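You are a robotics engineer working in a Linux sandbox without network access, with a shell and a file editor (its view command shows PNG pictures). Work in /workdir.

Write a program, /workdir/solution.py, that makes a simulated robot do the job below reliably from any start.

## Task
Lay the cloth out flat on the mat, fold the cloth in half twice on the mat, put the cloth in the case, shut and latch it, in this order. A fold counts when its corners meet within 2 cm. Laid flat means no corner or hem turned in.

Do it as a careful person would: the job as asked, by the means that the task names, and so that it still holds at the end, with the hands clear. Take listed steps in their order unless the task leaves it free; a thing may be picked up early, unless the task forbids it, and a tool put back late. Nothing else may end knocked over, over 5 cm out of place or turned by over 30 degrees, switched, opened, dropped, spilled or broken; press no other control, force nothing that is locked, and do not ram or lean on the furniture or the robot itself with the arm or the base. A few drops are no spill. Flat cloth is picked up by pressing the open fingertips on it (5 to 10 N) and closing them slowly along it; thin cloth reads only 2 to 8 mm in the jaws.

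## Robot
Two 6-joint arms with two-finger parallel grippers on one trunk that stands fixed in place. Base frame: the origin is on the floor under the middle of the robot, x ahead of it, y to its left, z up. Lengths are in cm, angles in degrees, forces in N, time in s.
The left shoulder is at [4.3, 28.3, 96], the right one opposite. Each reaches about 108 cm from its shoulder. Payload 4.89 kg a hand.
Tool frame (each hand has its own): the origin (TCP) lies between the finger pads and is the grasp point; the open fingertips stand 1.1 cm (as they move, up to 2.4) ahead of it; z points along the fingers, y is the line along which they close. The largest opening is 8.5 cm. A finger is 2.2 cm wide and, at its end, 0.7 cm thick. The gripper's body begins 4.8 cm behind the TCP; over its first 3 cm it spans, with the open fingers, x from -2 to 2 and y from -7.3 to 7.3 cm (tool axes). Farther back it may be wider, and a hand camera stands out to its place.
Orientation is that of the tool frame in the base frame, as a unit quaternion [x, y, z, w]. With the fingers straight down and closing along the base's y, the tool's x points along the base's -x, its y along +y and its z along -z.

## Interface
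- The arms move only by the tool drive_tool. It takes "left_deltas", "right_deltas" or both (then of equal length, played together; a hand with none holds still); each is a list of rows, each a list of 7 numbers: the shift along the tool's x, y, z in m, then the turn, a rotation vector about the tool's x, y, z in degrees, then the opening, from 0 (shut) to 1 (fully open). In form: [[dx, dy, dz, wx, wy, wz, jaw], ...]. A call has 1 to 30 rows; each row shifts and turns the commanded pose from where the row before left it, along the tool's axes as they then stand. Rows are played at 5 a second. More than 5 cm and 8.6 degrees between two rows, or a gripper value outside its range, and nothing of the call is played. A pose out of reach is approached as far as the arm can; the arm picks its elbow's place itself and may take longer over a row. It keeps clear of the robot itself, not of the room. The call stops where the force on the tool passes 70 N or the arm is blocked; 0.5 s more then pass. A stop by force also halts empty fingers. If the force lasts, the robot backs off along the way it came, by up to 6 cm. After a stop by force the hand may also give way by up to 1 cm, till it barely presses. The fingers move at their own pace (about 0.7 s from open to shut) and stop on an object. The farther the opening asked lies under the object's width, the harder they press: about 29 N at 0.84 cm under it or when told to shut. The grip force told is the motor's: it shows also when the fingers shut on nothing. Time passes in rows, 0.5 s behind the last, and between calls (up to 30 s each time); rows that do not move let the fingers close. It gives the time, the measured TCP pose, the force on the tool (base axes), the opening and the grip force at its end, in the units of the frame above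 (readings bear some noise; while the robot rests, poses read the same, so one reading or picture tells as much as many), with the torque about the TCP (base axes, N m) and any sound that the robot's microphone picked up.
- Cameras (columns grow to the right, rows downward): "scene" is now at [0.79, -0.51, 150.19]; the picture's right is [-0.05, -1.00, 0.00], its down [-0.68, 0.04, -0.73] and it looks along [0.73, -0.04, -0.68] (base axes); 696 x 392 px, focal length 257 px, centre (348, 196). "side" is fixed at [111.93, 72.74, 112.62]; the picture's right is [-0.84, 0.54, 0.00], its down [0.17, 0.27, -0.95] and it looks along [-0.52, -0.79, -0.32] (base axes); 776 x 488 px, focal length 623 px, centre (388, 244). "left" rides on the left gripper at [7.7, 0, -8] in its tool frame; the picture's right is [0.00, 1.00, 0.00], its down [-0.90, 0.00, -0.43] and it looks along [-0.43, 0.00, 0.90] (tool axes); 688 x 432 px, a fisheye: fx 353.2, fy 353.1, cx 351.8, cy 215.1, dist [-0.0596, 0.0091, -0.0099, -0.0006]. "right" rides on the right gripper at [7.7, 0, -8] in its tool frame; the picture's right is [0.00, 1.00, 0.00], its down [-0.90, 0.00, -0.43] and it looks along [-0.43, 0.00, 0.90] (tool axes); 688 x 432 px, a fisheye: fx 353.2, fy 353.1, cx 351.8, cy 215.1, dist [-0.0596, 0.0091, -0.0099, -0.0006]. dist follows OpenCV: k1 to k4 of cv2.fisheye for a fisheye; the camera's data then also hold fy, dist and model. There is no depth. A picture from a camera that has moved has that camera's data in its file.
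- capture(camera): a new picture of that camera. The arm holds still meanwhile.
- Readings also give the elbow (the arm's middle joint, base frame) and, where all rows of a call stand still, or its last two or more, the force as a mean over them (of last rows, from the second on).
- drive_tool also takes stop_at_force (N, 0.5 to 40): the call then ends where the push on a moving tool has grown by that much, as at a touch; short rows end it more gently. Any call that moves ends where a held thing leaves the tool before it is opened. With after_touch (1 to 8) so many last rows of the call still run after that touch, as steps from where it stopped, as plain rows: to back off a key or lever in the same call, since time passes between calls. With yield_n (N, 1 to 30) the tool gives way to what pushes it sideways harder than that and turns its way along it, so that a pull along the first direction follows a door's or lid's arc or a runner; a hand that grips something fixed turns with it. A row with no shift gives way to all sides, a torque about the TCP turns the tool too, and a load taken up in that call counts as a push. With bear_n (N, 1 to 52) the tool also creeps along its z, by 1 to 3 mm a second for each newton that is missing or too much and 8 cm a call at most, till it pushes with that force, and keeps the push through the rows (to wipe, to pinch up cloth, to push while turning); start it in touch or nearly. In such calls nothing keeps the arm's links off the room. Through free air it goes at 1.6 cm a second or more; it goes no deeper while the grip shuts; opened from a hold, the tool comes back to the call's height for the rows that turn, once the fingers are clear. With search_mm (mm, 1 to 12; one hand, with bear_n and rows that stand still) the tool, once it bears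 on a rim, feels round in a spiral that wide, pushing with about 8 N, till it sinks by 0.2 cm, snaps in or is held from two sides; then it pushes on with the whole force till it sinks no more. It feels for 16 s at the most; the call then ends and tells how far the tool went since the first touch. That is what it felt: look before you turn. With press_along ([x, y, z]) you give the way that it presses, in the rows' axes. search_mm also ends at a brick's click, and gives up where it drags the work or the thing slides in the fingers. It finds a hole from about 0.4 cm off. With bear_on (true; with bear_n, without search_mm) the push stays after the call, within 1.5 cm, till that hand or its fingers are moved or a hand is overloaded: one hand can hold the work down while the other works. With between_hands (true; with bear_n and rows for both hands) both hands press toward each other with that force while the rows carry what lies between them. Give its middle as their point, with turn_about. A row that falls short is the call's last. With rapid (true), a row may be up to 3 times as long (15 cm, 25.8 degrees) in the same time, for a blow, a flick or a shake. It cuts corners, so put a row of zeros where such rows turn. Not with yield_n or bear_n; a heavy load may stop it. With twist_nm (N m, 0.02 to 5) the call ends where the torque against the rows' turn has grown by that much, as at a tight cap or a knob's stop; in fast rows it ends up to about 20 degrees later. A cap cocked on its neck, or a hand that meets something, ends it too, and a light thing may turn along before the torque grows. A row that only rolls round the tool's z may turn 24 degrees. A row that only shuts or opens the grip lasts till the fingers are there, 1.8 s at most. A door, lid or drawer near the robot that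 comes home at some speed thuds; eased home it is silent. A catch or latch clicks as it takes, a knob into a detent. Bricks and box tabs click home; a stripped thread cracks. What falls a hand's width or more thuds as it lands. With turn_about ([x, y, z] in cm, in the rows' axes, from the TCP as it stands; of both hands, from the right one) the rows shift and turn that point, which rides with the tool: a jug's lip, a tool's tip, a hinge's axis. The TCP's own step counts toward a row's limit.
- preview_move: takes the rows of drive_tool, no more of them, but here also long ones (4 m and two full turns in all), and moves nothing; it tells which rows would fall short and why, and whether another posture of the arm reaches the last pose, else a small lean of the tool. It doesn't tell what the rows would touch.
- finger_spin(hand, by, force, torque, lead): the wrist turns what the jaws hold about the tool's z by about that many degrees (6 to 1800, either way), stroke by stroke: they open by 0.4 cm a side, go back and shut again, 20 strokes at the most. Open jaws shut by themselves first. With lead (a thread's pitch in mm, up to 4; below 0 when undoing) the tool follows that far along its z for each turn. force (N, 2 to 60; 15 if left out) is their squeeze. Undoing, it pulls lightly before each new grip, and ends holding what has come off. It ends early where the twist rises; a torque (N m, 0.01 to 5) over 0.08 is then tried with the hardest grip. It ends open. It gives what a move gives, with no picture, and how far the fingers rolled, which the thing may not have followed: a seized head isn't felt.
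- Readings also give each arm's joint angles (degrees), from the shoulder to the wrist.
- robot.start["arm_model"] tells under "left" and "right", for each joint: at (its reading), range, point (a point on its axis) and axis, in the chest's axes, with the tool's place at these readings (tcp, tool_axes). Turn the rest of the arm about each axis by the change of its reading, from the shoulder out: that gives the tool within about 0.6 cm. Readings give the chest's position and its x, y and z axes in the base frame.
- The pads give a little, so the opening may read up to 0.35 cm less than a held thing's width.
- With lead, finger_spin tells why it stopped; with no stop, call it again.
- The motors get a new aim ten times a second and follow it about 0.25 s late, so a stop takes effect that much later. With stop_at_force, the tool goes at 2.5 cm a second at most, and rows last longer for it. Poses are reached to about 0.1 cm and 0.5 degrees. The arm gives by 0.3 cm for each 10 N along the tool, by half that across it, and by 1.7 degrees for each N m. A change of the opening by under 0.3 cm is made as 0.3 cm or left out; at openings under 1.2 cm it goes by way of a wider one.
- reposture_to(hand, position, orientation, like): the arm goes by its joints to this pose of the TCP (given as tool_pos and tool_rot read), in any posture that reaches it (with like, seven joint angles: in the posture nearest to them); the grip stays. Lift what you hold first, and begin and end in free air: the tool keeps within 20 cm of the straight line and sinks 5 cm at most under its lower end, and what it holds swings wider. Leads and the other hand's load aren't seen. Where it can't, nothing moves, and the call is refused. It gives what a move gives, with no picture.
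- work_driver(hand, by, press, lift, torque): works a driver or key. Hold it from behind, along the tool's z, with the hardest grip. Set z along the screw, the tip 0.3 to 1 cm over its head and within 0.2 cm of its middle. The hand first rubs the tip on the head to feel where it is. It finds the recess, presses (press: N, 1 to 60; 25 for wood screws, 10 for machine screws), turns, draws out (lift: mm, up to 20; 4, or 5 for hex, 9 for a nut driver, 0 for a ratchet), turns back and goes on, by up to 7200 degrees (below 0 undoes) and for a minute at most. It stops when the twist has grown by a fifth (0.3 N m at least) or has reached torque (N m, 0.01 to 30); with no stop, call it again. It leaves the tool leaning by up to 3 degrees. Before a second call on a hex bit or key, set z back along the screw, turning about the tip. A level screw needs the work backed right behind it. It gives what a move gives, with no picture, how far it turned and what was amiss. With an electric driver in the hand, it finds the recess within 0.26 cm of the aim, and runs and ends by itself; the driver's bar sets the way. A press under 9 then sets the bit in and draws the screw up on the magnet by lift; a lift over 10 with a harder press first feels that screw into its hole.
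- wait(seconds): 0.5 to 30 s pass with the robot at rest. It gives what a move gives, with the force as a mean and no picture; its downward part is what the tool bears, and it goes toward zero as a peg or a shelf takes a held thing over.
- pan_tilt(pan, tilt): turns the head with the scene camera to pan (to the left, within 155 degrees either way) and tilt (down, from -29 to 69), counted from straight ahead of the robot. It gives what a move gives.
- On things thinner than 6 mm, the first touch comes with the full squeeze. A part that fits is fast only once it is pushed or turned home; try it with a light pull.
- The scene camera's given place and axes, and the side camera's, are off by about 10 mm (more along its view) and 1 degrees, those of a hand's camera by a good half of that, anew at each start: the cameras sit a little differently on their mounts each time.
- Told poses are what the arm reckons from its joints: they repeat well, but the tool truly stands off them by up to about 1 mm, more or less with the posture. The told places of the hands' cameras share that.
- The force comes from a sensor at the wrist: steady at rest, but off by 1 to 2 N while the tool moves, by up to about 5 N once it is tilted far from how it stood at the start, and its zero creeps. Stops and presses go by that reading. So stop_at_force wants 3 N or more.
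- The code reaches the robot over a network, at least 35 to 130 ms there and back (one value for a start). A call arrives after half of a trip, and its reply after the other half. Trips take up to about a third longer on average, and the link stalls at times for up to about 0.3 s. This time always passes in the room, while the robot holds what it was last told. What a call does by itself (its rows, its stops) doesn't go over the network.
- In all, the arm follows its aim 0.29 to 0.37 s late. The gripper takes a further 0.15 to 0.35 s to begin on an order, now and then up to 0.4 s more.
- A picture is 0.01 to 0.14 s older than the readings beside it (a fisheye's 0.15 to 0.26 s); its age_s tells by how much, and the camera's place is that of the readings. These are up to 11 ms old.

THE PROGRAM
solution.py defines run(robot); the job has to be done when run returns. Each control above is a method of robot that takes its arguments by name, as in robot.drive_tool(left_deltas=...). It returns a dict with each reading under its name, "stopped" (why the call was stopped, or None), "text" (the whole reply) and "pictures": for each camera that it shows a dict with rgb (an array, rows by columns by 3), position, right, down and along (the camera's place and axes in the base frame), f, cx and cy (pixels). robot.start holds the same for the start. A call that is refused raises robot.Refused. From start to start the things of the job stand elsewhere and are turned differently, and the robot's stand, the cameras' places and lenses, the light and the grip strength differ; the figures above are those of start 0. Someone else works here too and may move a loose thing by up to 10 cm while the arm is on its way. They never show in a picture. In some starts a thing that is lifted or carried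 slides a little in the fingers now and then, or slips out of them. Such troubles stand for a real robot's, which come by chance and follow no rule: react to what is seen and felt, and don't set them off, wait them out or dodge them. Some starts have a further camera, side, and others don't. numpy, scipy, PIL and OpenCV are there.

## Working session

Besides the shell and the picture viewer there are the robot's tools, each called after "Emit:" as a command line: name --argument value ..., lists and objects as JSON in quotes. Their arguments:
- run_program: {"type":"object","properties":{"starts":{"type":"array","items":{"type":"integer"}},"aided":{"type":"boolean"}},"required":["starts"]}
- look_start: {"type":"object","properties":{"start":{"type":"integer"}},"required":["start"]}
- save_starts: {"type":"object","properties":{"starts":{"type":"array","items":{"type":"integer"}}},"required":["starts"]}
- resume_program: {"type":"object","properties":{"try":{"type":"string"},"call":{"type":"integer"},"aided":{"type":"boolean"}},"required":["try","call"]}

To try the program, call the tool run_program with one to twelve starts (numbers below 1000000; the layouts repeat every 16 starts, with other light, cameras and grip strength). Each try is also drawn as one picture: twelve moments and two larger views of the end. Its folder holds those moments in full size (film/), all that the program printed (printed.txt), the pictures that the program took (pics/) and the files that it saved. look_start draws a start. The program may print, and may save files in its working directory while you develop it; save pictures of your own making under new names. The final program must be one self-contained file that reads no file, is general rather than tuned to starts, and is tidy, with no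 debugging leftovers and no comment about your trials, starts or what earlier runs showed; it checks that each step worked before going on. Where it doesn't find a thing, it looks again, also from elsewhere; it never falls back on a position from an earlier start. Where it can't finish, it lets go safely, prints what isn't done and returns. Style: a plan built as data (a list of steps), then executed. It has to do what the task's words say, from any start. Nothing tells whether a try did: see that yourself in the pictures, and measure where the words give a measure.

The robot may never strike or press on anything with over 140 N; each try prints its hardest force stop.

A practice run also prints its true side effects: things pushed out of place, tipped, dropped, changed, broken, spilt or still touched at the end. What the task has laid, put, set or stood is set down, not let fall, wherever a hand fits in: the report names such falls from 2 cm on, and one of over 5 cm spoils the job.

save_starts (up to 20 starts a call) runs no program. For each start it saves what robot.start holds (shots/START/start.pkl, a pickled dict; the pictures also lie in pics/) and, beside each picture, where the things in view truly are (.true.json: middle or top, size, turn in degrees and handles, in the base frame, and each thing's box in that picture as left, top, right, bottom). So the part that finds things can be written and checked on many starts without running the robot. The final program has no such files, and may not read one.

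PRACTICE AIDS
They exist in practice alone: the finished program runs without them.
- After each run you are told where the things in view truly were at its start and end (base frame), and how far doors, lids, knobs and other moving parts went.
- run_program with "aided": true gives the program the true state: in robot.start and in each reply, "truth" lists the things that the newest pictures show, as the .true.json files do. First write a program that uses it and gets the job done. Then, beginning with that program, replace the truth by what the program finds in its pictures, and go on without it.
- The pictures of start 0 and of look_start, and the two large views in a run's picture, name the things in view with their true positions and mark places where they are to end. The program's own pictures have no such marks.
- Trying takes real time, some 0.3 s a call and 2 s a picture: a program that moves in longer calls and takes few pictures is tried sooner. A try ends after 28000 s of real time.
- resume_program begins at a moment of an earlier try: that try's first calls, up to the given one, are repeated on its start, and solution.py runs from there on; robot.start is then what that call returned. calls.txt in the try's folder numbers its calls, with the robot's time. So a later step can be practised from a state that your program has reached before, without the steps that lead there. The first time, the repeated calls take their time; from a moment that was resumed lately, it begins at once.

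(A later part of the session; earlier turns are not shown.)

```bash
cd /workdir/dev; cat p3_vision.py p4_survey.py
```

```text
# ---------------------------------------------------------------- pictures

UNSEEN, OTHER_THING, TABLE, MAT, YELLOW, TEAL = range(6)


def chroma(rgb):
    """Red and blue against green as log ratios, and the brightness."""
    light = cv2.GaussianBlur(np.asarray(rgb, np.float32), (0, 0), 0.8) + 6
    ratios = np.log(light[..., ::2] / light[..., 1:2])
    return ratios, light.max(axis=2)


def colour_cast(view):
    """How a camera tints the brown table top."""
    ratios, brightness = chroma(view.picture["rgb"])
    top = Grid((92, 0), (56, 100), 1.0)
    samples = view.from_above(top, TABLE_GUESS, ratios)[view.from_above(top, TABLE_GUESS, brightness) > 35]
    samples = samples[(samples[:, 1] > -0.6) & (samples[:, 0] - samples[:, 1] > 0.1) & (samples[:, 0] > -0.1)]
    if len(samples) < 300:
        return None
    centre = np.median(samples, axis=0)
    for _ in range(3):
        gaps = np.linalg.norm(samples - centre, axis=1)
        centre = np.median(samples[gaps <= np.median(gaps)], axis=0)
    return centre - (0.19, -0.23)


def classify(rgb, cast):
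    ratios, brightness = chroma(rgb)
    red, blue = np.moveaxis(ratios - cast, 2, 0)
    kinds = np.full(red.shape, OTHER_THING, np.uint8)
    lit = brightness > 28
    kinds[lit & (red - blue > 0.18) & (red > 0.06)] = TABLE
    kinds[lit & (blue - red > 0.12) & (blue > 0.06)] = MAT
    kinds[lit & (red < -0.42) & (blue < 0.14)] = TEAL
    kinds[lit & (blue < -0.45) & (red > -0.15) & (red < 0.1 - 0.45 * blue)] = YELLOW
    kinds[(kinds == TABLE) & ~thick(kinds == TABLE, 3)] = OTHER_THING    # streaks of sheen on the cloth
    return kinds


def grown(mask, cells):
    disc = cv2.getStructuringElement(cv2.MORPH_ELLIPSE, (2 * cells + 1,) * 2)
    return cv2.dilate(mask.astype(np.uint8), disc) > 0


def thick(mask, cells):
    """The mask without its thin streaks."""
    return grown(~grown(~mask, cells), cells)


def largest_patch(mask):
    count, labels, stats, _ = cv2.connectedComponentsWithStats(mask.astype(np.uint8))
    if count < 2:
        return np.zeros(mask.shape, bool)
    return labels == 1 + np.argmax(stats[1:, cv2.CC_STAT_AREA])


def outline(mask):
    """The outer boundary of the largest patch, as (row, column) pairs."""
    contours, _ = cv2.findContours(mask.astype(np.uint8), cv2.RETR_EXTERNAL, cv2.CHAIN_APPROX_NONE)
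    if not contours:
        return np.zeros((0, 2), int)
    return max(contours, key=cv2.contourArea)[:, 0, ::-1]


class Grid:
    """A window of square cells on the table; rows run along x and columns along y."""

    def __init__(self, centre, size, cell):
        self.cell = cell
        self.origin = np.asarray(centre[:2]) - np.asarray(size) / 2
        shape = np.round(np.broadcast_to(size, 2) / cell).astype(int)
        self.points = self.place(np.moveaxis(np.indices(shape), 0, 2))

    def place(self, cells):
        return self.origin + np.asarray(cells) * self.cell


class View:
    """A picture, with the kind of thing in each pixel and the camera's corrected place."""

    def __init__(self, camera, picture, tool_axes=None):
        self.camera, self.picture, self.tool_axes = camera, picture, tool_axes
        self.kinds = None
        self.focal = np.array([picture["f"], picture.get("fy", picture["f"])])
        self.middle = np.array([picture["cx"], picture["cy"]])
        self.fisheye = np.array(picture["dist"]) if picture.get("model") == "fisheye" else None
        self.mount(np.zeros(6))

    def mount(self, error):
        """Correct for a hand camera's shift and turn on its mount."""
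        self.position = np.array(self.picture["position"], float)
        self.axes = np.column_stack([self.picture[name] for name in ("right", "down", "along")])
        if self.tool_axes is not None:
            self.position += self.tool_axes @ error[:3]
            self.axes = self.axes @ Rotation.from_rotvec(error[3:], degrees=True).as_matrix()

    def pixels(self, points):
        local = (points - self.position) @ self.axes
        radius = np.maximum(np.linalg.norm(local[..., :2], axis=-1), 1e-9)
        angle = np.minimum(np.arctan2(radius, local[..., 2]), 1.25)
        if self.fisheye is None:
            reach = np.tan(angle)
        else:
            reach = angle * np.polyval([*self.fisheye[::-1], 1], angle ** 2)
        return self.middle + self.focal * local[..., :2] * (reach / radius)[..., None]

    def rays(self, pixels):
        flat = (np.asarray(pixels, float) - self.middle) / self.focal
        if self.fisheye is not None:
            flat = cv2.fisheye.undistortPoints(flat[None], np.eye(3), self.fisheye)[0]
        return np.column_stack([flat, np.ones(len(flat))]) @ self.axes.T

    def shadow(self, rays, z):
        """Where rays from the camera meet the level z."""
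        return self.position[:2] + rays[:, :2] * ((z - self.position[2]) / rays[:, 2])[:, None]

    def from_above(self, grid, z, layer=None):
        """What the camera sees in each cell of a grid at level z."""
        points = np.dstack([grid.points, np.full(grid.points.shape[:2], z)])
        where = self.pixels(points).astype(np.float32)
        return cv2.remap(self.kinds if layer is None else layer, where, None, cv2.INTER_NEAREST)


class Eyes:
    """The cameras, with what has been learnt of their tint and their mounts."""

    def __init__(self, robot, hands):
        self.robot, self.hands = robot, hands
        self.cast = {}
        self.error = {camera: np.zeros(6) for camera in (*HANDS, "scene")}

    def look(self, *cameras):
        self.hands.wait()
        views = []
        for camera in cameras:
            picture = self.robot.capture(camera=camera)["pictures"][camera]
            view = View(camera, picture, self.hands.frame(camera)[1] if camera in HANDS else None)
            view.mount(self.error[camera])
            if self.cast.get(camera) is None:
                self.cast[camera] = colour_cast(view)
            view.kinds = classify(picture["rgb"], 0 if self.cast[camera] is None else self.cast[camera])
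            DBG.view(view)  #DBG
            views.append(view)
        return views


# ---------------------------------------------------------------- the mat

@dataclass
class Mat:
    centre: np.ndarray
    yaw: float
    size: np.ndarray
    z: float

    def local(self, points):
        ahead = heading(self.yaw)
        return (points - self.centre) @ np.column_stack([ahead, across(ahead)])

    def place(self, x, y):
        ahead = heading(self.yaw)
        return self.centre + x * ahead + y * across(ahead)

    def overhang(self, points):
        return (np.abs(self.local(points)) - self.size / 2).max(axis=-1)


def spot_mat(view):
    """The mat's rough place in the head camera's picture, or None."""
    grid = Grid((88, 0), (70, 160), 0.5)
    blue = view.from_above(grid, TABLE_GUESS) == MAT
    blue = largest_patch(cv2.morphologyEx(blue.astype(np.uint8), cv2.MORPH_OPEN, np.ones((5, 5))))
    if blue.sum() * grid.cell ** 2 < 350:
        return None
    centre, size, yaw = cv2.minAreaRect(grid.points[blue].astype(np.float32))
    return Mat(np.array(centre), wrap(yaw, 90), np.full(2, max(size)), TABLE_GUESS)


def mat_edge_pixels(view, mat):
    """Pixels on the boundary between the mat and the bare table."""
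    ratios, _ = chroma(view.picture["rgb"])
    blueness = ratios[..., 1] - ratios[..., 0]
    is_mat, is_table = view.kinds == MAT, view.kinds == TABLE
    if not is_mat.any() or not is_table.any():
        return np.zeros((0, 2))
    level = (np.median(blueness[is_mat]) + np.median(blueness[is_table])) / 2
    bluer = blueness > level
    solid = [~grown(~mask, 2) for mask in (is_mat, is_table, view.kinds == OTHER_THING)]
    edge = bluer & grown(~bluer, 1) & grown(solid[0], 5) & grown(solid[1], 6)
    edge &= ~grown(solid[2] | (view.kinds >= YELLOW), 6)
    pixels = np.argwhere(edge)[::3, ::-1].astype(float)
    if len(pixels):
        pixels = pixels[np.abs(mat.overhang(view.shadow(view.rays(pixels), mat.z))) < 6]
    return pixels


def calibrate(views, mat):
    """Fit the mat and both hand cameras' mount errors to the mat's edges in many views."""
    edges = [(view, mat_edge_pixels(view, mat)) for view in views]
    edges = [(view, pixels) for view, pixels in edges if len(pixels) > 30]
    if any(sum(view.camera == hand for view, _ in edges) < 3 for hand in HANDS):
        raise Trouble("the mat's edges do not show in enough pictures")

    def unpack(values):
        return Mat(values[:2], values[2], values[3:5], mat.z), dict(zip(HANDS, values[5:].reshape(2, 6)))

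    def misfit(values):
        fitted, errors = unpack(values)
        gaps = [0.3 * values[5:]]
        for view, pixels in edges:
            view.mount(errors[view.camera])
            gaps.append(fitted.overhang(view.shadow(view.rays(pixels), mat.z)))
        return np.concatenate(gaps)

    values = np.concatenate([mat.centre, [mat.yaw], mat.size, np.zeros(12)])
    for scale in (1.0, 0.15):
        fit = least_squares(misfit, values, loss="cauchy", f_scale=scale, max_nfev=25)
        values = fit.x
    DBG.log("calib", np.round(values, 2), "med", np.round(np.median(np.abs(fit.fun)), 3), [len(p) for _, p in edges])  #DBG
    if np.median(np.abs(fit.fun)) > 0.2:
        raise Trouble("the pictures of the mat do not agree")
    return unpack(values)


# ---------------------------------------------------------------- the case

CASE_HALF = 9.3                # half the outer width of the square box
CASE_HEIGHT = 5.8
HINGE_BACK = 9.5               # hinge axis behind the box's middle
LID_LENGTH = 18.9
LID_OPEN = 112.0
LATCH_FRONT = 9.9              # latch pivot ahead of the box's middle
LATCH_HEIGHT = 3.8
LATCH_LENGTH = 2.5
LATCH_OPEN = 75.0


@dataclass
class Case:
    centre: np.ndarray
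    yaw: float                 # the way that its latch faces
    z: float
    lid: float = LID_OPEN

    def place(self, front, left=0.0, up=0.0):
        ahead = heading(self.yaw)
        return np.append(self.centre + front * ahead + left * across(ahead), self.z + up)

    def on_lid(self, out, left=0.0, above=0.0, angle=None):
        """A point so far out from the hinge and so far off the lid's outer face."""
        c, s = heading(self.lid if angle is None else angle)
        return self.place(out * c - above * s - HINGE_BACK, left, CASE_HEIGHT + out * s + above * c)

    def box_corners(self):
        return np.array([self.place(a * CASE_HALF, b * CASE_HALF, up)
                         for a in (-1, 1) for b in (-1, 1) for up in (0, CASE_HEIGHT)])

    def lid_corners(self, ceiling):
        """The corners of as much of the lid as lies under a given level."""
        length = min(LID_LENGTH, (ceiling - self.z - CASE_HEIGHT) / max(heading(self.lid)[1], 0.01))
        return np.array([self.on_lid(out, side * CASE_HALF, above)
                         for out in (0, length) for side in (-1, 1) for above in (0, 0.25)])

    def lid_surface(self):
        """Points all over the lid, to keep the arm clear of."""
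        return np.array([self.on_lid(out, left) for out in np.linspace(0, LID_LENGTH + 1, 9)
                         for left in np.linspace(-CASE_HALF, CASE_HALF, 9)])


def case_outline(view):
    """Rays to the case's outline, but for the stretches where something hides it."""
    teal = largest_patch(cv2.morphologyEx((view.kinds == TEAL).astype(np.uint8), cv2.MORPH_CLOSE, np.ones((7, 7))))
    cells = outline(teal)[::3]
    dark = np.asarray(view.picture["rgb"]).max(axis=2) < 62
    hidden = (view.kinds == YELLOW) | ~grown(~(dark & (view.kinds == OTHER_THING)), 2)
    hidden[[0, -1]] = hidden[:, [0, -1]] = True
    cells = cells[~grown(hidden, 7)[tuple(cells.T)]]
    rays = view.rays(cells[:, ::-1]) if len(cells) > 20 else np.zeros((0, 3))
    return rays[rays[:, 2] < -0.3 * np.linalg.norm(rays, axis=1)]


def case_misfit(case, outlines):
    """How far each point of the seen outlines lies from the outline that this case would have."""
    gaps = []
    for view, rays in outlines:
        parts = case.box_corners(), case.lid_corners(view.position[2] - 1)
        points = view.shadow(rays, case.z)
        gap = np.min([outside_hull(points, view.shadow(part - view.position, case.z)) for part in parts], axis=0)
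        gaps.append(gap * rays[:, 2] / np.linalg.norm(rays, axis=1))
    return np.concatenate(gaps)


def fit_case(views, guesses, free_lid=False):
    """The case whose outline suits the views best, and the share of outline that it explains."""
    outlines = [(view, case_outline(view)) for view in views]
    outlines = [(view, rays) for view, rays in outlines if len(rays) > 20]
    if not outlines:
        return guesses[0], 0.0

    def refine(guess, scale):
        def unpack(values):
            return replace(guess, centre=values[:2], yaw=values[2], lid=values[3] if free_lid else guess.lid)

        start = [*guess.centre, guess.yaw] + [guess.lid] * free_lid
        fit = least_squares(lambda values: case_misfit(unpack(values), outlines), start, loss="cauchy",
                            f_scale=scale, max_nfev=15, x_scale=[1, 1, 4, 4][:len(start)])
        return unpack(fit.x), float(np.mean(np.abs(fit.fun) < 0.5))

    return max((refine(refine(guess, 2.0)[0], 0.3) for guess in guesses), key=lambda result: result[1])


def spot_case(view, z):
    """The rough middle of the case in the head camera's picture, or None."""
    grid = Grid((88, 0), (70, 180), 0.5)
    teal = largest_patch(view.from_above(grid, z + CASE_HEIGHT / 2) == TEAL)
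    if teal.sum() * grid.cell ** 2 < 80:
        return None
    points = grid.points[teal]
    span = np.linalg.norm(points - view.position[:2], axis=1)
    return points[span < span.min() + 22].mean(axis=0)


# ---------------------------------------------------------------- the job

class Job:
    """The robot and what it knows of the table."""

    def __init__(self, robot):
        self.robot = robot
        self.hands = Hands(robot)
        self.eyes = Eyes(robot, self.hands)
        self.mat = None
        self.case = None
        self.home = None       # where the case belongs
        self.side = 27.0       # the cloth's side, measured anew once it lies flat
        self.shape = None      # the cloth as last seen, as long as it has not been touched

    @property
    def safe_z(self):
        """A height at which the fingertips pass over the open lid."""
        return (self.mat.z if self.mat else TABLE_GUESS) + 29

    def rise(self, *hands):
        z = self.safe_z
        low = {hand: at_height(self.hands.pose(hand), z) for hand in hands if self.hands.pose(hand)[2] < z - 0.5}
        if low:
            self.hands.go(low)

    def travel(self, goals, openings=None):
        """Bring hands to their goals by way of the safe height."""
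        routes = {hand: [at_height(step, max(step[2], self.safe_z)) for step in (self.hands.pose(hand), goal)] + [goal]
                  for hand, goal in goals.items()}
        self.hands.go(routes, openings=openings)

    def rest_pose(self, hand):
        return pose((52, 36 * SIDE[hand]), self.safe_z + 6)

    def rest(self, *hands):
        away = [hand for hand in hands if distance(self.hands.pose(hand), self.rest_pose(hand)) > 2]
        if away:
            self.travel({hand: self.rest_pose(hand) for hand in away})

    def view_pose(self, point, height, yaw=0.0, lean=0.0):
        """A pose from which a point on the table shows in the part of the picture free of fingers."""
        back = (height + 10) * np.tan(np.radians(13 + lean)) - 7.7
        return pose(point - back * heading(yaw), self.mat.z + height, yaw, lean * heading(yaw))


def head_views(job):
    """Pictures of the head camera, each in another direction."""
    for pan, tilt in ((0, 42), (-20, 45), (20, 45), (0, 55)):
        job.robot.pan_tilt(pan=pan, tilt=tilt)
        yield job.eyes.look("scene")[0]


def survey_mat(job):
    """Find the mat, feel its height and calibrate the hand cameras on it."""
    hands = job.hands
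    job.rest(*HANDS)
    hands.set_opening(dict.fromkeys(HANDS, 0))
    hands.wait(1)
    hands.empty = {hand: hands.width(hand) for hand in HANDS}
    hands.set_opening(dict.fromkeys(HANDS, FULL_OPENING))
    job.mat = next(filter(None, map(spot_mat, head_views(job))), None)
    if job.mat is None:
        raise Trouble("the mat is nowhere to be seen")
    views = []
    for hand in HANDS:
        for height, yaw, lean in ((40, 0, 0), (33, -75, 12), (30, 45, -5), (29, -25, 25)):
            job.travel({hand: job.view_pose(job.mat.centre, height, yaw * SIDE[hand], lean)})
            views += job.eyes.look(hand)
        job.rest(hand)

    grid = Grid(job.mat.centre, 24, 0.5)
    bare = views[0].from_above(grid, job.mat.z) == MAT
    room = np.minimum(cv2.distanceTransform(bare.astype(np.uint8), cv2.DIST_L2, 3) * grid.cell, 6)
    room -= 0.1 * np.linalg.norm(grid.points - job.mat.place(-10, 8), axis=2)
    spot = grid.place(np.unravel_index(np.argmax(room), room.shape))
    job.travel({"left": pose(spot, job.mat.z + 3)}, {"left": 1.5})
    if not hands.touch({"left": shifted(hands.pose("left"), z=-7)}):
        raise Trouble("the mat was not felt")
    job.mat.z = hands.pose("left")[2]
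    job.travel({"left": job.rest_pose("left")}, {"left": FULL_OPENING})
    job.mat, errors = calibrate(views, job.mat)
    job.eyes.error.update(errors)


def find_case(job, free_lid=False):
    """Look at the case from two sides with the right hand's camera; search anew if it has gone."""
    def look_near(point):
        views = []
        for sideways, yaw in ((9, -25), (-7, 20)):
            job.travel({"right": job.view_pose(point + (0, sideways), 44, yaw, 4)}, {"right": FULL_OPENING})
            views += job.eyes.look("right")
        return views

    def places():
        if job.case:
            yield job.case.centre
        job.rest(*HANDS)
        for view in head_views(job):
            yield spot_case(view, job.mat.z)

    for point in places():
        if point is None:
            continue
        views = look_near(point)
        case, share = fit_case(views, [job.case], free_lid) if job.case else (None, 0)
        if share < 0.7:
            lids = (LID_OPEN, 50, 0) if free_lid else (LID_OPEN,)
            guesses = [Case(point, yaw, job.mat.z - 0.1, lid) for yaw in range(0, 360, 45) for lid in lids]
            case, share = fit_case(views, guesses, free_lid)
        DBG.log("case", case, round(share, 2), "TRUE", DBG.truth.get("case"), DBG.truth.get("case lid", {}).get("now"))  #DBG
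        if share > 0.6:
            job.case = case
            return views
    raise Trouble("the case is nowhere to be seen")
```

```bash
cd /workdir/dev; cat p5_shape.py p7_spread.py
```

```text
# ---------------------------------------------------------------- the cloth as it is seen

class Shape:
    """The cloth's silhouette at one level, as all given views agree on it."""

    def __init__(self, job, views, grid, z=None):
        self.grid, self.views = grid, views
        z = z or job.mat.z + 0.2
        kinds = np.array([view.from_above(grid, z) for view in views])
        for view, layer in zip(views, kinds):
            latch = job.case.place(LATCH_FRONT + 1.2, 0, LATCH_HEIGHT + 0.6)
            near = np.linalg.norm(grid.points - view.shadow(latch[None] - view.position, z), axis=2) < 3.8
            layer[near & (layer == YELLOW)] = UNSEEN
        kinds[(kinds == TABLE) & (job.mat.overhang(grid.points) < -1)] = OTHER_THING
        bare = ((kinds == TABLE) | (kinds == MAT)).any(axis=0)
        yellow = (kinds == YELLOW).any(axis=0) & ~bare
        streak = int(np.ceil(0.4 / grid.cell))
        self.mask = largest_patch(~thick(~yellow, streak) & ~bare)
        self.hidden = thick(~bare & ~self.mask, streak)
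        self.contour = grid.place(outline(self.mask))
        self.points = grid.points[self.mask]
        self.area = len(self.points) * grid.cell ** 2

    @property
    def middle(self):
        return self.points.mean(axis=0)

    def inward(self, point, radius=4.0):
        """From a point of the outline into the cloth."""
        return unit(self.points[np.linalg.norm(self.points - point, axis=1) < radius].mean(axis=0) - point)

    def angles(self, radius):
        """The angle that the cloth fills round each point of the outline."""
        cells = int(round(radius / self.grid.cell))
        disc = cv2.getStructuringElement(cv2.MORPH_ELLIPSE, (2 * cells + 1,) * 2).astype(np.float32)
        filled = cv2.filter2D((self.hidden | self.mask).astype(np.float32), -1, disc / disc.sum())
        return 360 * filled[tuple(outline(self.mask).T)]

    def tips(self):
        """The outline's jutting points, the sharpest first."""
        if not self.area:
            return []
        score = self.angles(1.5) + self.angles(4.5)
        tips = []
        for index in np.argsort(score):
            if score[index] < 300 and all(distance(self.contour[index], tip) > 4 for tip in tips):
                tips.append(self.contour[index])
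        return tips

    def tip_near(self, point, within):
        """The jutting point that is nearest to a given one, or None."""
        tips = [tip for tip in self.tips() if distance(tip, point) < within]
        return min(tips, key=lambda tip: distance(tip, point), default=None)

    def edge_near(self, point, inward):
        """Where a finger that passes the point on its way inward meets the cloth."""
        offsets = self.points - point
        depths = offsets[np.abs(offsets @ across(inward)) < 1.1] @ inward
        depths = depths[np.abs(depths) < 4]
        if not len(depths) or depths.min() < -3.8:
            raise Trouble("the cloth is no longer where it was")
        return point + depths.min() * inward

    def squareness(self, corner):
        """How many degrees the outline round a corner is off a right angle."""
        index = np.argmin(np.linalg.norm(self.contour - corner, axis=1))
        return max(abs(self.angles(radius)[index] - 92) for radius in (2.0, 4.5))

    def box(self):
        """The corners of the smallest rectangle round the cloth: near left, far left, far right, near right."""
        centre, size, yaw = cv2.minAreaRect(self.contour.astype(np.float32))
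        ahead = heading(wrap(yaw, 90))
        axes = np.array([ahead, across(ahead)])
        half = np.abs((self.contour - centre) @ axes.T).max(axis=0)
        return centre + np.array([(-1, 1), (1, 1), (1, -1), (-1, -1)]) * half @ axes

    def quad(self):
        """The points of the outline that reach farthest into the corners of its box."""
        box = self.box()
        diagonals = [unit(box[i] - box[i - 1]) + unit(box[i] - box[i - 3]) for i in range(4)]
        return np.array([self.contour[np.argmax(self.contour @ way)] for way in diagonals])

    def corners(self):
        """Where straight lines along the four sides cross, in the order of the box."""
        box = self.box()
        lines = []
        for start, end in zip(box, np.roll(box, -1, axis=0)):
            along, length = unit(end - start), distance(start, end)
            way, out = (self.contour - start) @ along, (self.contour - start) @ across(along)
            own = (np.abs(way / length - 0.5) < 0.38) & (out > -4)
            slope, offset = np.polyfit(way[own], out[own], 1) if own.sum() > 5 else (0, 0)
            normal = across(along) - slope * along
            lines.append([*normal, normal @ start + offset])
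        pairs = np.stack([lines, np.roll(lines, 1, axis=0)], axis=1)
        return np.linalg.solve(pairs[..., :2], pairs[..., 2:])[..., 0]

    def gaps(self, points):
        """How far each of the points is from the outline."""
        return np.array([np.linalg.norm(self.contour - point, axis=1).min() for point in points])


def side_lengths(corners):
    """The lengths of the left, far, right and near sides."""
    return np.linalg.norm(corners - np.roll(corners, -1, axis=0), axis=1)


def look_at_cloth(job, point, hands=HANDS):
    """The cloth's shape, seen from two sides by the hands that are free."""
    views = []
    spots = {hand: [point + (-2, 13 * SIDE[hand])] for hand in hands}
    if len(hands) == 1:
        spots[hands[0]].append(point + (-4, 1 * SIDE[hands[0]]))
    for turn in range(3 - len(hands)):
        job.travel({hand: job.view_pose(spots[hand][turn], 36) for hand in hands}, dict.fromkeys(hands, FULL_OPENING))
        views += job.eyes.look(*hands)
    shape = Shape(job, views, Grid(point, (60, 76), 0.15))
    if shape.area < 50:
        raise Trouble("the cloth is not where it was")
    DBG.cloth("look"); DBG.log("area", round(shape.area))  #DBG
    DBG.top("look", Grid(shape.middle, 40, 0.12), job.mat.z, views, shape.tips(), [])  #DBG
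    return shape


def current_shape(job):
    """The cloth's shape as last seen or, if that is out of date, found anew from the head camera on."""
    shape, job.shape = job.shape, None
    if shape:
        return shape
    job.rest(*HANDS)
    for view in head_views(job):
        rough = Shape(job, [view], Grid(job.mat.place(8, 0), (76, 130), 0.5))
        if rough.area > 40:
            return look_at_cloth(job, rough.middle, HANDS if abs(rough.middle[1]) < 25 else
                                 ["left" if rough.middle[1] > 0 else "right"])
    raise Trouble("the cloth is nowhere to be seen")


def lies_flat(job, shape):
    """Whether the silhouette is a whole square on the mat, with no corner or hem turned in."""
    corners = shape.corners()
    sides = side_lengths(corners)
    diagonals = np.linalg.norm(corners[:2] - corners[2:], axis=1)
    DBG.log("flat?", sides, diagonals, "gaps", shape.gaps(corners), "hem", np.abs(outside_hull(shape.contour, corners)).max().round(2), "over", job.mat.overhang(shape.contour).max().round(1))  #DBG
    return (sides.min() > 0.8 * job.side and np.ptp(sides) < 1.2 and np.ptp(diagonals) < 2.0
            and shape.gaps(corners).max() < 0.8 and np.abs(outside_hull(shape.contour, corners)).max() < 0.9
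            and job.mat.overhang(shape.contour).max() < 0)


def lies_folded(job, shape, folds):
    """Whether the silhouette is that of the square folded so often with its corners together."""
    corners = shape.corners()
    wanted = job.side / np.array([2, folds, 2, folds])
    excess = side_lengths(corners) - wanted
    DBG.log("folded?", folds, excess, "gaps", shape.gaps(corners), "out", outside_hull(shape.contour, corners).max().round(2))  #DBG
    return (-1.5 < excess.min() and excess.max() < 2.0 and shape.gaps(corners).max() < 1.5
            and outside_hull(shape.contour, corners).max() < 1.3 and job.mat.overhang(shape.contour).max() < 0.5)


# ---------------------------------------------------------------- laying the cloth out

MARGIN = 2.0                   # from the mat's near edge to the laid cloth
HEM_INSET = 1.3                # from a corner to the middle of the finger that takes it
HELD = 3.6                     # how much of a scooped hem is usually in the jaws


def near_line(job):
    return MARGIN - job.mat.size[0] / 2


def trail_out(job):
    """Hang the cloth from the left hand and trail it toward the left; give its shape and far tip."""
    hands, mat = job.hands, job.mat
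    start, end = mat.place(-7, -5), mat.place(-7, 31)
    carry(job, {"left": [at_height(hands.pose("left"), mat.z + 28), pose(start, mat.z + 37, -90)]}, 18)
    hands.wait()
    carry(job, {"left": [pose(start + (0, 4), mat.z + 31, -90), pose(end - (0, 8), mat.z + 4, -90),
                         pose(end, mat.z + 1.5, -90)]}, 13)
    shape = look_at_cloth(job, end - (0, 27), ["right"])
    return shape, shape.contour[np.argmax(np.linalg.norm(shape.contour - end, axis=1))]


def lay_away(job, longest, drop):
    """Hang the cloth taut between both hands and trail it onto the mat, away from the robot."""
    hands = job.hands
    start, y = near_line(job) - 4.5, np.clip(-job.mat.centre[1], -3, 3)
    hang_abreast(job, (start, y, drop + 2, 0), min(hand_span(job), longest - 4))
    pull = np.append(across(heading(job.mat.yaw)), np.zeros(4)) * (longest - hand_span(job)) / 2
    hands.touch({hand: hands.pose(hand) + SIDE[hand] * pull for hand in HANDS}, 3.0)
    DBG.log("STRETCHED", round(hand_span(job), 1), hands.width("left"), hands.width("right")); DBG.photo(job)  #DBG
    end = near_line(job) + drop + 1
    carry(job, abreast(job, [(start + 3, y, drop - 4, 0), (end - 7, y, 4, 0), (end, y, 1.5, 0)], hand_span(job) - 0.5), 10)


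def open_up(job, shape):
    """From a heap to a cloth that lies open, with a free hem toward the robot.

    Trailed from any point, the cloth's far tip is a corner.  Held at both and trailed again,
    it shows a neighbour of that corner nearest to the robot.
    """
    hands = job.hands
    tip = (shape.tips() or [shape.contour[0]])[0]
    job.rest("right")
    for _ in range(4):
        take_tip(job, "left", shape, tip)
        shape, tip = trail_out(job)
        DBG.log("LENGTH", round(distance(tip, hands.pose("left")[:2]), 1))  #DBG
        if distance(tip, hands.pose("left")[:2]) > 0.95 * job.side:
            break
        job.rest("right")
        let_go(job, "left")
    else:
        raise Trouble("no corner of the cloth came free")
    take_tip(job, "right", shape, tip)
    lay_away(job, min(hand_span(job) + 4, 1.3 * job.side), 0.82 * job.side)
    let_go(job, "left")
    held = hands.pose("right")[:2]
    shape = look_at_cloth(job, held + (-10, 17), ["left"])
    if shape.area > 0.8 * job.side ** 2:
        let_go(job, "right")
        return
    take_tip(job, "left", shape, shape.contour[np.argmin(shape.contour[:, 0])], top_layer=True)
    lay_by_corners(job)


def lay_by_corners(job):
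    lay_away(job, job.side - 2, job.side - 2)
    let_go(job, *HANDS)


def free_hem(job, shape):
    """The left and right ends of a straight, whole hem that faces the robot, or None."""
    for left, right in sorted(((a, b) for a in shape.tips() for b in shape.tips() if a[1] > b[1]),
                              key=lambda ends: ends[0][0] + ends[1][0]):
        along = unit(left - right)
        if abs(distance(left, right) - job.side) > 1.8 or along[1] < 0.6 or (shape.middle - left) @ across(along) > 0:
            continue
        bulge = shape.gaps(np.linspace(left, right, 20)).max()
        DBG.log("hem?", np.round(left, 1), np.round(right, 1), round(bulge, 1), round(shape.squareness(left)), round(shape.squareness(right)))  #DBG
        if bulge < 2.0 and max(shape.squareness(left), shape.squareness(right)) < 25:
            return left, right
    return None


def hem_edges(left, right):
    """The places on a hem where the two hands take it, corners and all."""
    along = unit(left - right)
    return {"left": (left - HEM_INSET * along, -across(along)), "right": (right + HEM_INSET * along, -across(along))}


def lay_by_hem(job, edges):
    """Scoop up a hem with both hands and trail the cloth onto the mat, toward the robot."""
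    mat = job.mat
    take_edges(job, edges, 1, HEM_INSET)
    span, hem = hand_span(job), near_line(job)
    hang_abreast(job, (hem + job.side + 3, 0, job.side + 1, 20), span)
    job.hands.wait()
    DBG.photo(job)  #DBG
    carry(job, abreast(job, [(hem + job.side - 6, 0, job.side - 6, 25), (hem + 9.5, 0, 4.5, 42),
                             (hem + HELD, 0, 1.4, 48)], span), 9)
    slip_off(job, -heading(mat.yaw), *HANDS)
    iron(job, {hand: (mat.place(hem, SIDE[hand] * span / 2), heading(mat.yaw)) for hand in HANDS})


def spread_cloth(job):
    """Lay the cloth out flat on the mat."""
    shape = current_shape(job)
    for _ in range(8):
        if lies_flat(job, shape):
            job.side, job.shape = side_lengths(shape.corners()).mean(), shape
            return
        hem = free_hem(job, shape) if shape.area > 0.7 * job.side ** 2 else None
        if hem and all(clear_of_step(job, *edge) for edge in hem_edges(*hem).values()):
            lay_by_hem(job, hem_edges(*hem))
        elif shape.area > 0.7 * job.side ** 2:
            corners = shape.quad()
            take_tip(job, "left", shape, corners[0])
            take_tip(job, "right", shape, corners[3])
            lay_by_corners(job)
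        else:
            open_up(job, shape)
        shape = look_at_cloth(job, job.mat.place(-3, 0))
    raise Trouble("the cloth would not lie flat")
```

```bash
cd /workdir/dev; cat p9_case.py dbg.py build.py e31.py
```

```text
# ---------------------------------------------------------------- handling the case

def check_case_in_place(job):
    """Make sure with one picture that the case still stands where it was last seen."""
    view = job.eyes.look("right")[0]
    rays = case_outline(view)
    share = np.mean(np.abs(case_misfit(job.case, [(view, rays)])) < 0.8) if len(rays) > 20 else 0.0
    DBG.log("in place?", round(share, 2), len(rays))  #DBG
    if share < 0.5:
        DBG.save("moved", view.picture["rgb"][:, :, ::-1])  #DBG
        raise Trouble("the case has been moved")


def carrying_route(job, goal):
    """Poses of the right hand, on a side wall, that take the case from its place to a goal."""
    case, arm = job.case, job.hands.arm["right"]
    turn = wrap(goal.yaw - case.yaw)
    options = []
    for turn in (turn, turn - np.copysign(360, turn)):
        shares = np.linspace(0, 1, 3 + int(abs(turn) / 15))
        cases = [replace(case, centre=case.centre + share * (goal.centre - case.centre), yaw=case.yaw + share * turn)
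                 for share in shares]
        for wall in (-1, 1):
            for front, flip in ((-1.0, 180), (1.0, 0)):
                route = [pose(stage.place(front, wall * (CASE_HALF - 0.15)), case.z + 3.0,
                              wrap(case.yaw + flip) + share * turn) for stage, share in zip(cases, shares)]
                if arm.can_follow(route):
                    room = min(arm.clearance(shifted(step, z=up), stage.lid_surface())
                               for step, stage in zip(route, cases) for up in (0, 6, 12))
                    options.append((min(room, 3) - abs(turn) / 200, room, route))
    DBG.log("carry options", [round(o[1], 1) for o in options])  #DBG
    if not options or max(option[1] for option in options) < 0:
        return None
    return max(options, key=lambda option: option[0])[2]


def move_case(job, goal):
    """Carry the open case by a side wall, just clear of the table, and set it down at the goal."""
    hands = job.hands
    for _ in range(4):
        if distance(job.case.centre, goal.centre) < 2.5 and abs(wrap(job.case.yaw - goal.yaw)) < 12:
            return
        halfway = replace(goal, yaw=job.case.yaw + wrap(goal.yaw - job.case.yaw) / 2)
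        stage, route = next(((stage, route) for stage in (goal, halfway) if (route := carrying_route(job, stage))),
                            (None, None))
        if route is None:
            raise Trouble("the hand cannot take the case")
        job.travel({"right": shifted(route[0], z=9)}, {"right": 5.0})
        check_case_in_place(job)
        hands.go({"right": shifted(route[0], z=4)}, openings={"right": 3.0})
        if hands.touch({"right": route[0]}, 5.0):
            raise Trouble("the fingers met the case's rim")
        hands.set_opening({"right": 0})
        hands.go({"right": shifted(route[0], z=0.9)}, 4)
        if hands.holds("right"):
            hands.go({"right": [shifted(step, z=0.9) for step in route[1:]]}, 10)
            hands.go({"right": route[-1]}, 3)
            job.case = replace(job.case, centre=stage.centre, yaw=stage.yaw)
        hands.set_opening({"right": 3.0})
        find_case(job)
    raise Trouble("the case did not get to its place")


def clear_mat(job):
    """Set the case aside, its lid turned away, so that the hands have room over the mat."""
    job.rest("left")
    find_case(job)
    job.home = job.home or job.case
    move_case(job, replace(job.case, centre=job.mat.place(-5, -45), yaw=job.mat.yaw + 90))


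def return_case(job):
    """Put the case back where it stood."""
    job.rest("left")
    find_case(job, free_lid=True)
    move_case(job, job.home)


LID_GAP = 2.8                  # the jaws' opening round the lid


def lid_route(case, corner, swing, flip):
    """Poses with the jaws loosely round a front corner of the lid, from open to nearly shut.

    The hand leans ever more toward the given side, so that the lid rests on the lower finger.
    """
    outward = heading(case.yaw + corner * swing)
    route = []
    for angle in np.linspace(case.lid - 3.5, 3, 12):
        lean = np.radians(np.clip(92 - angle, 0, 48))
        along = np.append(-np.sin(lean) * outward, -np.cos(lean))
        spot = case.on_lid(LID_LENGTH - 1.4, corner * (CASE_HALF - 1.4), 0, angle)
        normal = case.on_lid(0, 0, 1, angle) - case.on_lid(0, 0, 0, angle)
        closing = unit(normal - (normal @ along) * along)
        axes = np.column_stack([np.cross(flip * closing, along), flip * closing, along])
        route.append(pose_of(spot + closing * LID_GAP / 2 - TIP * along, axes))
    route = np.array(route)
    route[:, 3] = np.degrees(np.unwrap(np.radians(route[:, 3])))
    return [*route, shifted(route[-1], *(3.5 * outward))]


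def shut_lid(job):
    """Tip the lid over and ease it down."""
    hands = job.hands
    find_case(job, free_lid=True)
    if job.case.lid > 70:
        routes = (lid_route(job.case, corner, swing, flip)
                  for swing in (0, 45, 90, 120) for corner in (-1, 1) for flip in (-1, 1))
        route = next(filter(hands.arm["right"].can_follow, routes), None)
        if route is None:
            raise Trouble("the lid is out of reach")
        job.travel({"right": shifted(route[0], z=5)}, {"right": LID_GAP})
        check_case_in_place(job)
        if hands.touch({"right": route[0]}):
            raise Trouble("the fingers met the lid's edge")
        hands.go({"right": route[1:-2]}, 10)
        hands.go({"right": route[-2:]}, 3)
        DBG.log("lid sounds", hands.heard("thud"))  #DBG
        job.case = replace(job.case, lid=0.0)
        find_case(job, free_lid=True)
    if job.case.lid > 5:
        raise Trouble("the lid is not shut")
    job.case = replace(job.case, lid=0.0)


def latch_is_shut(job):
    """Whether, seen from above, the yellow latch lies flat against the case's front."""
    case = job.case
    point = case.place(LATCH_FRONT + 1)[:2]
    yaw = wrap(case.yaw - 90, 180)
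    job.travel({"right": job.view_pose(point, 18, yaw)}, {"right": FULL_OPENING})
    view = job.eyes.look("right")[0]
    grid = Grid(point, 10, 0.1)
    yellow = grid.points[largest_patch(view.from_above(grid, case.z + LATCH_HEIGHT + 1) == YELLOW)]
    if len(yellow) < 50:
        raise Trouble("the latch is not where it was")
    reach = np.percentile((yellow - case.centre) @ heading(case.yaw), 99)
    DBG.log("latch reach", round(reach, 2), DBG.truth.get("case latch", {}).get("now")); DBG.top("latch", grid, case.z + LATCH_HEIGHT + 1, [view])  #DBG
    return reach < LATCH_FRONT + LATCH_LENGTH / 2


def shut_latch(job):
    """Sweep the shut fingers up along the latch's tip until it clicks home."""
    hands, arm = job.hands, job.hands.arm["right"]
    if latch_is_shut(job):
        return
    case = job.case
    yaw = wrap(case.yaw, 180)
    start = arm.within_reach(pose(case.place(LATCH_FRONT + LATCH_LENGTH + 2.4), case.z + 0.9, yaw), heading(yaw))
    start[:2] += 2 * np.radians(start[4:])
    inward = -heading(case.yaw)
    job.travel({"right": shifted(start, *-inward, z=8)}, {"right": 0})
    check_case_in_place(job)
    hands.go({"right": [shifted(start, *-inward), start]}, 6)
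    hands.trace({"right": [shifted(start, *(3.8 * inward), z=3.9)]}, 2)
    DBG.log("click", hands.heard("click"))  #DBG
    hands.go({"right": shifted(start, z=7)}, 8)
    find_case(job)
    if not latch_is_shut(job):
        raise Trouble("the latch did not take")


# ---------------------------------------------------------------- the plan

def withdraw(job):
    job.rest(*HANDS)


PLAN = [
    ("find the mat", survey_mat),
    ("make room on the mat", clear_mat),
    ("lay the cloth out flat", spread_cloth),
    ("fold the cloth once", fold_first),
    ("fold the cloth again", fold_second),
    ("put the cloth in the case", stow_cloth),
    ("put the case back", return_case),
    ("shut the lid", shut_lid),
    ("latch the lid", shut_latch),
    ("bring the hands clear", withdraw),
]
MOST_SETBACKS = 12


def release_safely(job):
    """Lower whatever is still held, let go and lift the hands clear."""
    hands = job.hands
    held = [hand for hand in HANDS if hands.holds(hand)]
    if held and min(hands.pose(hand)[2] for hand in held) > job.mat.z + 8:
        job.rest(*set(HANDS) - set(held))
        shift = job.mat.place(-4, 0) - np.mean([hands.pose(hand)[:2] for hand in held], axis=0)
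        job.travel({hand: shifted(at_height(hands.pose(hand), job.mat.z + 8), *shift) for hand in held})
    if held:
        hands.touch({hand: at_height(hands.pose(hand), job.mat.z + 2.5) for hand in held}, 6.0)
    hands.set_opening({hand: max(hands.opening[hand], 3.0) for hand in HANDS})
    job.rise(*HANDS)


def execute(job, index=0):
    """Work through the plan; after a setback, go on from the step that mends it."""
    actions = [action for _, action in PLAN]
    setbacks = 0
    while index < len(PLAN):
        name, action = PLAN[index]
        DBG.state(job, str(index)); DBG.log("STEP", name)  #DBG
        if DBG.stop(index): return  #DBG
        try:
            action(job)
            index += 1
        except (Trouble, job.robot.Refused) as trouble:
            print(f"Setback in '{name}': {trouble}.")
            DBG.log("TROUBLE", trouble)  #DBG
            setbacks += 1
            if isinstance(trouble, Rumpled):
                index = actions.index(spread_cloth)
            try:
                release_safely(job)
            except (Trouble, job.robot.Refused) as further:
                print(f"While letting go: {further}.")
            if setbacks > MOST_SETBACKS:
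                print("Not done: " + "; ".join(name for name, _ in PLAN[index:]) + ".")
                return
            if DBG.give_up(setbacks): return  #DBG
    print("The cloth is folded and in the case, which is shut and latched.")


def run(robot):
    robot = DBG.wrap(robot)  #DBG
    execute(Job(robot))
import os, pickle, time
np.set_printoptions(precision=2, suppress=True, linewidth=200)
class _Debug:
    def __init__(s): s.f=None; s.n=0; s.views=[]; s.t=0; s.truth={}; s.t0=time.time(); s.calls=0
    def log(s,*a):
        if s.f is None: s.f=open('log.txt','w')
        print('[%d %.0fs]'%(s.calls,s.t),*a,file=s.f,flush=True)
    def drive(s,h,opt):
        r=h.reading; s.t=r['time_s']
        extra=[l for l in r['text'].split('\n') if any(w in l for w in ('sound','heard','click','thud','short'))]
        s.log('  drive',opt or '',' | '.join('%s %s w%.2f F%s'%(k[0],np.round(h.pose(k),1),h.width(k),np.round(h.force(k),1)) for k in HANDS),(r['stopped'] or '')[:90],extra or '')
    def view(s,v):
        s.log('  view',v.camera,len(s.views)); s.views.append(v)
        if len(s.views)>12: s.views[-13]=None
        pickle.dump((v.camera,v.picture,v.tool_axes,v.position,v.axes,dict(s.truth)),open('view%03d.pkl'%(len(s.views)-1),'wb')) if s.keep else None
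    keep=False
    def wrap(s,robot):
        class W:
            def __getattr__(w,k):
                a=getattr(robot,k)
                if k in('start','Refused'): return a
                def f(**kw):
                    r=a(**kw); s.calls+=1
                    for t in r.get('truth') or []: s.truth.setdefault(t['name'],{}).update(t)
                    return r
                return f
        for t in robot.start.get('truth') or []: s.truth.setdefault(t['name'],{}).update(t)
        return W()
    def cloth(s,tag=''):
        t=s.truth.get('cloth')
        if t: s.log('TRUE cloth',tag,t['own_corners'],'top',t['top_z'],s.gaps())
    def gaps(s):
        t=s.truth.get('cloth')
        if not t: return ''
        K=np.array(t['own_corners']); return 'd01,12,23,30,02,13=%s open %.2f'%(np.round([distance(K[a],K[b]) for a,b in((0,1),(1,2),(2,3),(3,0),(0,2),(1,3))],1),t['lies_open'])
    def save(s,name,img):
        s.n+=1; cv2.imwrite('d%03d_%s.jpg'%(s.n,name),img); s.log('  saved d%03d_%s'%(s.n,name))
    def top(s,name,grid,z,views,marks=(),lines=()):
        ims=[]
        for v in views:
            im=v.from_above(grid,z,np.ascontiguousarray(v.picture['rgb'][:,:,::-1]))
            px=lambda p:tuple(int(round(x)) for x in ((np.asarray(p[:2])-grid.origin)/grid.cell)[::-1])
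            for l in lines: cv2.polylines(im,[np.array([px(p) for p in l])],True,(255,255,255),1)
            t=s.truth.get('cloth')
            if t:
                for p in t['own_corners']: cv2.circle(im,px(p),4,(0,255,0),1)
            for p in marks: cv2.drawMarker(im,px(p),(0,0,255),cv2.MARKER_CROSS,9,1)
            ims.append(im[::-1,::-1])
        s.save(name,np.hstack(ims))
    stop_at=99; most=99
    def stop(s,i): return i>=s.stop_at
    def give_up(s,n): return n>=s.most
    def photo(s,job,cam=None):
        if cam: im=job.robot.capture(camera=cam)['pictures'][cam]['rgb'][60:,100:600,::-1]
        else:
            try:
                p=job.robot.capture(camera='side')['pictures']['side']; v=View('side',p); c=np.array(s.truth['cloth']['centre']) if 'cloth' in s.truth else np.append(job.mat.centre,80)
                x,y=np.clip(v.pixels(c).astype(int),(130,130),(640,355)); im=p['rgb'][y-130:y+130,x-130:x+130,::-1]
            except Exception: im=job.robot.capture(camera='scene')['pictures']['scene']['rgb'][20:320,190:500,::-1]
        s.save('photo',np.ascontiguousarray(im))
    def state(s,job,name):
        d={k:v for k,v in job.__dict__.items() if k not in('robot','hands','eyes','shape')}
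        for k in('mat','case','home'):
            if d.get(k) is not None: d[k]=dict(d[k].__dict__)
        pickle.dump(dict(d=d,cast=job.eyes.cast,error=job.eyes.error,model=job.robot.start['arm_model'],opening=job.hands.opening,empty=job.hands.empty,calls=s.calls),open('state_%s_%d.pkl'%(name,s.calls),'wb'))
    def load(s,robot,path):
        st=pickle.load(open(path,'rb')); robot.start['arm_model']=st['model']; s.calls=st['calls']
        if 'left_tool_pos' not in robot.start: robot.start.update(robot.wait(seconds=.5))
        job=Job(robot); job.__dict__.update(st['d'])
        for k,c in(('mat',Mat),('case',Case),('home',Case)):
            if st['d'].get(k) is not None: setattr(job,k,c(**st['d'][k]))
        job.eyes.cast,job.eyes.error=st['cast'],st['error']; job.hands.opening=st['opening']; job.hands.empty=st['empty']
        return job
DBG=_Debug()


import sys,glob,os
os.chdir('/workdir/dev')
final=sys.argv[1]=='final'
parts=sorted(glob.glob('p[0-9]_*.py'))
src=[open(p).read() for p in parts]
if final:
    out=''.join(l for l in ''.join(src).splitlines(True) if '#DBG' not in l).rstrip()+'\n'
    assert 'DBG' not in out
else:
    out=src[0]+open('dbg.py').read()+''.join(src[1:])+'\n'+(open(sys.argv[1]).read() if sys.argv[1]!='lib' else '')
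compile(out,'s','exec')
open('/workdir/dev/lib.py' if sys.argv[1]=='lib' else '/workdir/solution.py','w').write(out)


def run(robot):
    job=DBG.load(DBG.wrap(robot),'/workdir/runs/036_start9/state_3_472.pkl'); DBG.most=1
    execute(job,3)
```

```bash
cd /workdir; ls runs/047_start9 | head -50; cut -c1-220 runs/047_start9/log.txt | grep -v "  view\|saved"; cat /tmp/s.py
```

```text
calls.txt
d001_look.jpg
d002_photo.jpg
d003_hemboth.jpg
d004_photo.jpg
d005_look.jpg
film
film.png
log.txt
pics
printed.txt
solution.py
state_3_472.pkl
[472 0s] STEP fold the cloth once
[473 833s]   drive  l [ 52.   36.1 109.2  -0.2  -0.2   0.3] w8.48 F[ 0.3  0.1 -0.4] | r [ 52.  -36.  109.    0.2   0.1  -0.2] w8.53 F[-0.6  0.2 -0.3]  
[477 838s]   drive  l [ 77.6  12.6 110.3  -0.1  -0.   -0.2] w8.48 F[-0.5  0.2 -0.3] | r [ 77.6 -13.5 110.2  -0.3   0.    0.1] w8.53 F[-0.1  1.4 -0.2]  
[480 838s] TRUE cloth look [[91.7, -16.0, 74.4], [65.4, -12.8, 75.8], [66.8, 13.5, 74.9], [94.1, 10.9, 74.3]] top 75.8 d01,12,23,30,02,13=[26.5 26.4 27.4 27.  38.6 37.3] open 0.99
[480 838s] area 752
[480 838s] flat? [27.52 27.42 26.95 27.34] [39.11 38.12] gaps [0.07 0.56 0.56 0.52] hem 0.47 over -1.5
[481 845s]   drive  l [ 68.2  12.2  84.  -93.6   1.8  -0.2] w7.00 F[-0.2  0.5  0. ] | r [ 66.6 -12.5  83.9  86.5   1.5  -0.3] w7.04 F[-0.3  1.  -0.6]  
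[484 845s]   edge left [66.9 12.4] [-0.28 -0.02]
[484 845s]   edge right [ 65.4 -12.3] [-0.27 -0.14]
[485 848s]   drive  l [ 67.8  12.3  74.7 -93.6   1.2  -0.1] w3.80 F[-0.6  0.   0.1] | r [ 66.3 -12.5  74.7  86.5   1.7  -0.3] w3.84 F[-0.7  1.2  0.1]  
[486 850s]   drive {'bear_n': 16} l [ 67.9  12.3  74.  -93.6   1.3  -0.2] w3.88 F[-3.   1.1 13.1] | r [ 66.3 -12.5  74.   86.5   1.5  -0.3] w3.88 F[-3.6 -0.7 12.8]  
[486 850s]   landed [(np.float64(0.01), [0.06, 0.06, 0.01]), (np.float64(0.05), [-0.1, 0.09, 0.01])]
[487 854s]   drive {'bear_n': 16} l [ 69.3  12.2  74.2 -93.7   9.2  -0.3] w0.40 F[-13.    2.1  14.8] | r [ 67.9 -12.4  74.2  86.3   9.2  -0.3] w0.16 F[-12.2   4.2  14.3]  
[488 855s]   drive  l [ 69.7  12.3  75.1 -93.6   9.7  -0.3] w0.16 F[-0.7  0.  -0.4] | r [ 68.3 -12.6  75.   86.4   9.6  -0.5] w0.16 F[-0.9  1.  -0.8]  
[488 855s] GRIP [('left', 1, 3.8, array([69.8, 12.2]), 0.16, True), ('right', 1, 3.8, array([ 68.2, -12.6]), 0.16, True)]
[489 859s]   drive  l [ 75.4  12.4 102.2 -90.2   0.5  -0.2] w0.16 F[-0.7 -0.5  0.1] | r [ 75.3 -12.6 102.   89.5   0.3  -0. ] w0.16 F[-1.1  1.2  0.4]  
[490 861s]   drive  l [ 60.7  12.4 101.7 -90.1 -20.1  -0.1] w0.16 F[-0.4 -0.2 -1.1] | r [ 60.7 -12.5 101.8  90.  -20.2   0. ] w0.16 F[0.5 1.1 0.2]  
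[491 861s] TRUE cloth hanging [[62.3, -15.7, 77.7], [61.4, -11.5, 103.7], [60.9, 12.9, 102.3], [60.5, 11.0, 75.9]] top 103.7 d01,12,23,30,02,13=[26.4 24.4 26.5 26.8 37.8 35.8] open 0.13
[491 861s] hand z 101.74241373797129
[492 867s]   drive  l [ 90.9  12.4  79.  -89.9  -0.2   0.1] w0.16 F[-0.8 -0.6 -0.2] | r [ 90.9 -12.5  79.1  90.2  -0.1   0.2] w0.16 F[-0.7  1.1 -0.8]  
[493 869s]   drive  l [ 78.6  12.4  83.6 -90.2   7.9  -0. ] w0.16 F[0.  0.  0.1] | r [ 78.5 -12.4  83.6  89.6   8.2  -0.1] w0.16 F[-0.5  0.3 -0.4]  
[496 869s] TRUE cloth half laid [[68.3, -15.7, 74.3], [78.3, -11.5, 85.7], [78.5, 12.9, 84.2], [66.4, 11.1, 75.6]] top 85.7 d01,12,23,30,02,13=[15.7 24.4 15.  26.9 31.9 27.5] open 0.59
[496 869s] ends [ 66.04  10.76  68.34 -15.84]
[497 874s]   drive  l [ 67.5  10.   75.7 -85.3  49.7   4.2] w0.16 F[ 0.  -0.5  2.9] | r [ 70.8 -14.8  75.7  95.   49.8   4.3] w0.16 F[-0.2  0.3 -2.1]  
[498 876s]   drive  l [ 67.5  10.   75.7 -85.3  49.7   4.2] w1.56 F[ 0.1 -0.1  3. ] | r [ 70.8 -14.7  75.7  95.   49.8   4.3] w1.64 F[-0.3 -0.1 -2. ]  
[499 878s]   drive  l [ 62.5   9.6  80.6 -85.3  49.7   4.2] w1.56 F[0.3 0.  1.4] | r [ 65.8 -15.2  80.7  95.   49.8   4.3] w1.64 F[-0.7 -0.2 -2.4]  
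[500 878s] TRUE cloth laid [[68.3, -15.7, 74.3], [67.7, -15.1, 74.6], [66.4, 10.4, 75.9], [65.8, 10.7, 75.8]] top 76.2 d01,12,23,30,02,13=[ 0.9 25.6  0.7 26.6 26.2 25.9] open 0.49
[500 878s] held [0.78 3.13]
[501 881s]   drive  l [ 69.7  10.1  75.1 -84.9   0.3  -0.2] w0.00 F[-0.4  0.5  0. ] | r [ 71.8 -14.6  75.   94.9   0.   -0. ] w0.00 F[-0.7  0.4  0. ]  
[502 883s]   drive {'bear_n': 7} l [ 69.7  10.2  74.3 -84.9   0.3  -0.1] w0.00 F[-1.8  0.4  4.5] | r [ 71.9 -14.6  74.3  94.9   0.2   0. ] w0.00 F[-1.5  0.5  4.3]  
[503 885s]   drive {'bear_n': 7} l [ 68.2  10.   74.2 -85.    0.6  -0.1] w3.28 F[2.3 0.8 5.6] | r [ 70.4 -14.7  74.2  94.9   0.2   0.3] w3.35 F[2.2 0.9 5.6]  
[504 886s]   drive  l [ 68.1  10.   78.8 -85.1   0.2  -0.1] w3.25 F[-0.2 -0.1 -0.8] | r [ 70.1 -14.7  78.8  94.9  -0.1   0.1] w3.32 F[-0.2  0.5 -0.6]  
[505 891s]   drive  l [ 69.   11.  110.3   0.1   0.1  -0.1] w8.53 F[-0.6  0.1 -0.7] | r [ 69.  -14.8 110.1  -0.1   0.2  -0.2] w8.53 F[-0.4  0.3 -0.7]  
[508 891s] TRUE cloth look [[68.3, -15.7, 74.3], [67.0, -15.2, 74.6], [64.9, 10.8, 75.3], [65.3, 11.0, 75.1]] top 76.1 d01,12,23,30,02,13=[ 1.4 26.1  0.5 26.9 26.7 26.3] open 0.50
[508 891s] area 391
[508 891s] folded? 1 [ 0.53  1.71  0.27 -0.11] gaps [0.05 0.59 0.62 0.22] out 0.73
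[508 891s] TROUBLE the first fold is not true
[509 894s]   drive  l [ 69.   11.  110.3   0.    0.1  -0.1] w8.53 F[-0.6  0.2 -0.6] | r [ 69.  -14.8 110.1  -0.1   0.2  -0.2] w8.53 F[-0.4  0.3 -0.6]  
def sub(f,a,b,n=1):
    s=open(f).read(); assert a in s,(f,a); open(f,'w').write(s.replace(a,b,n))
```

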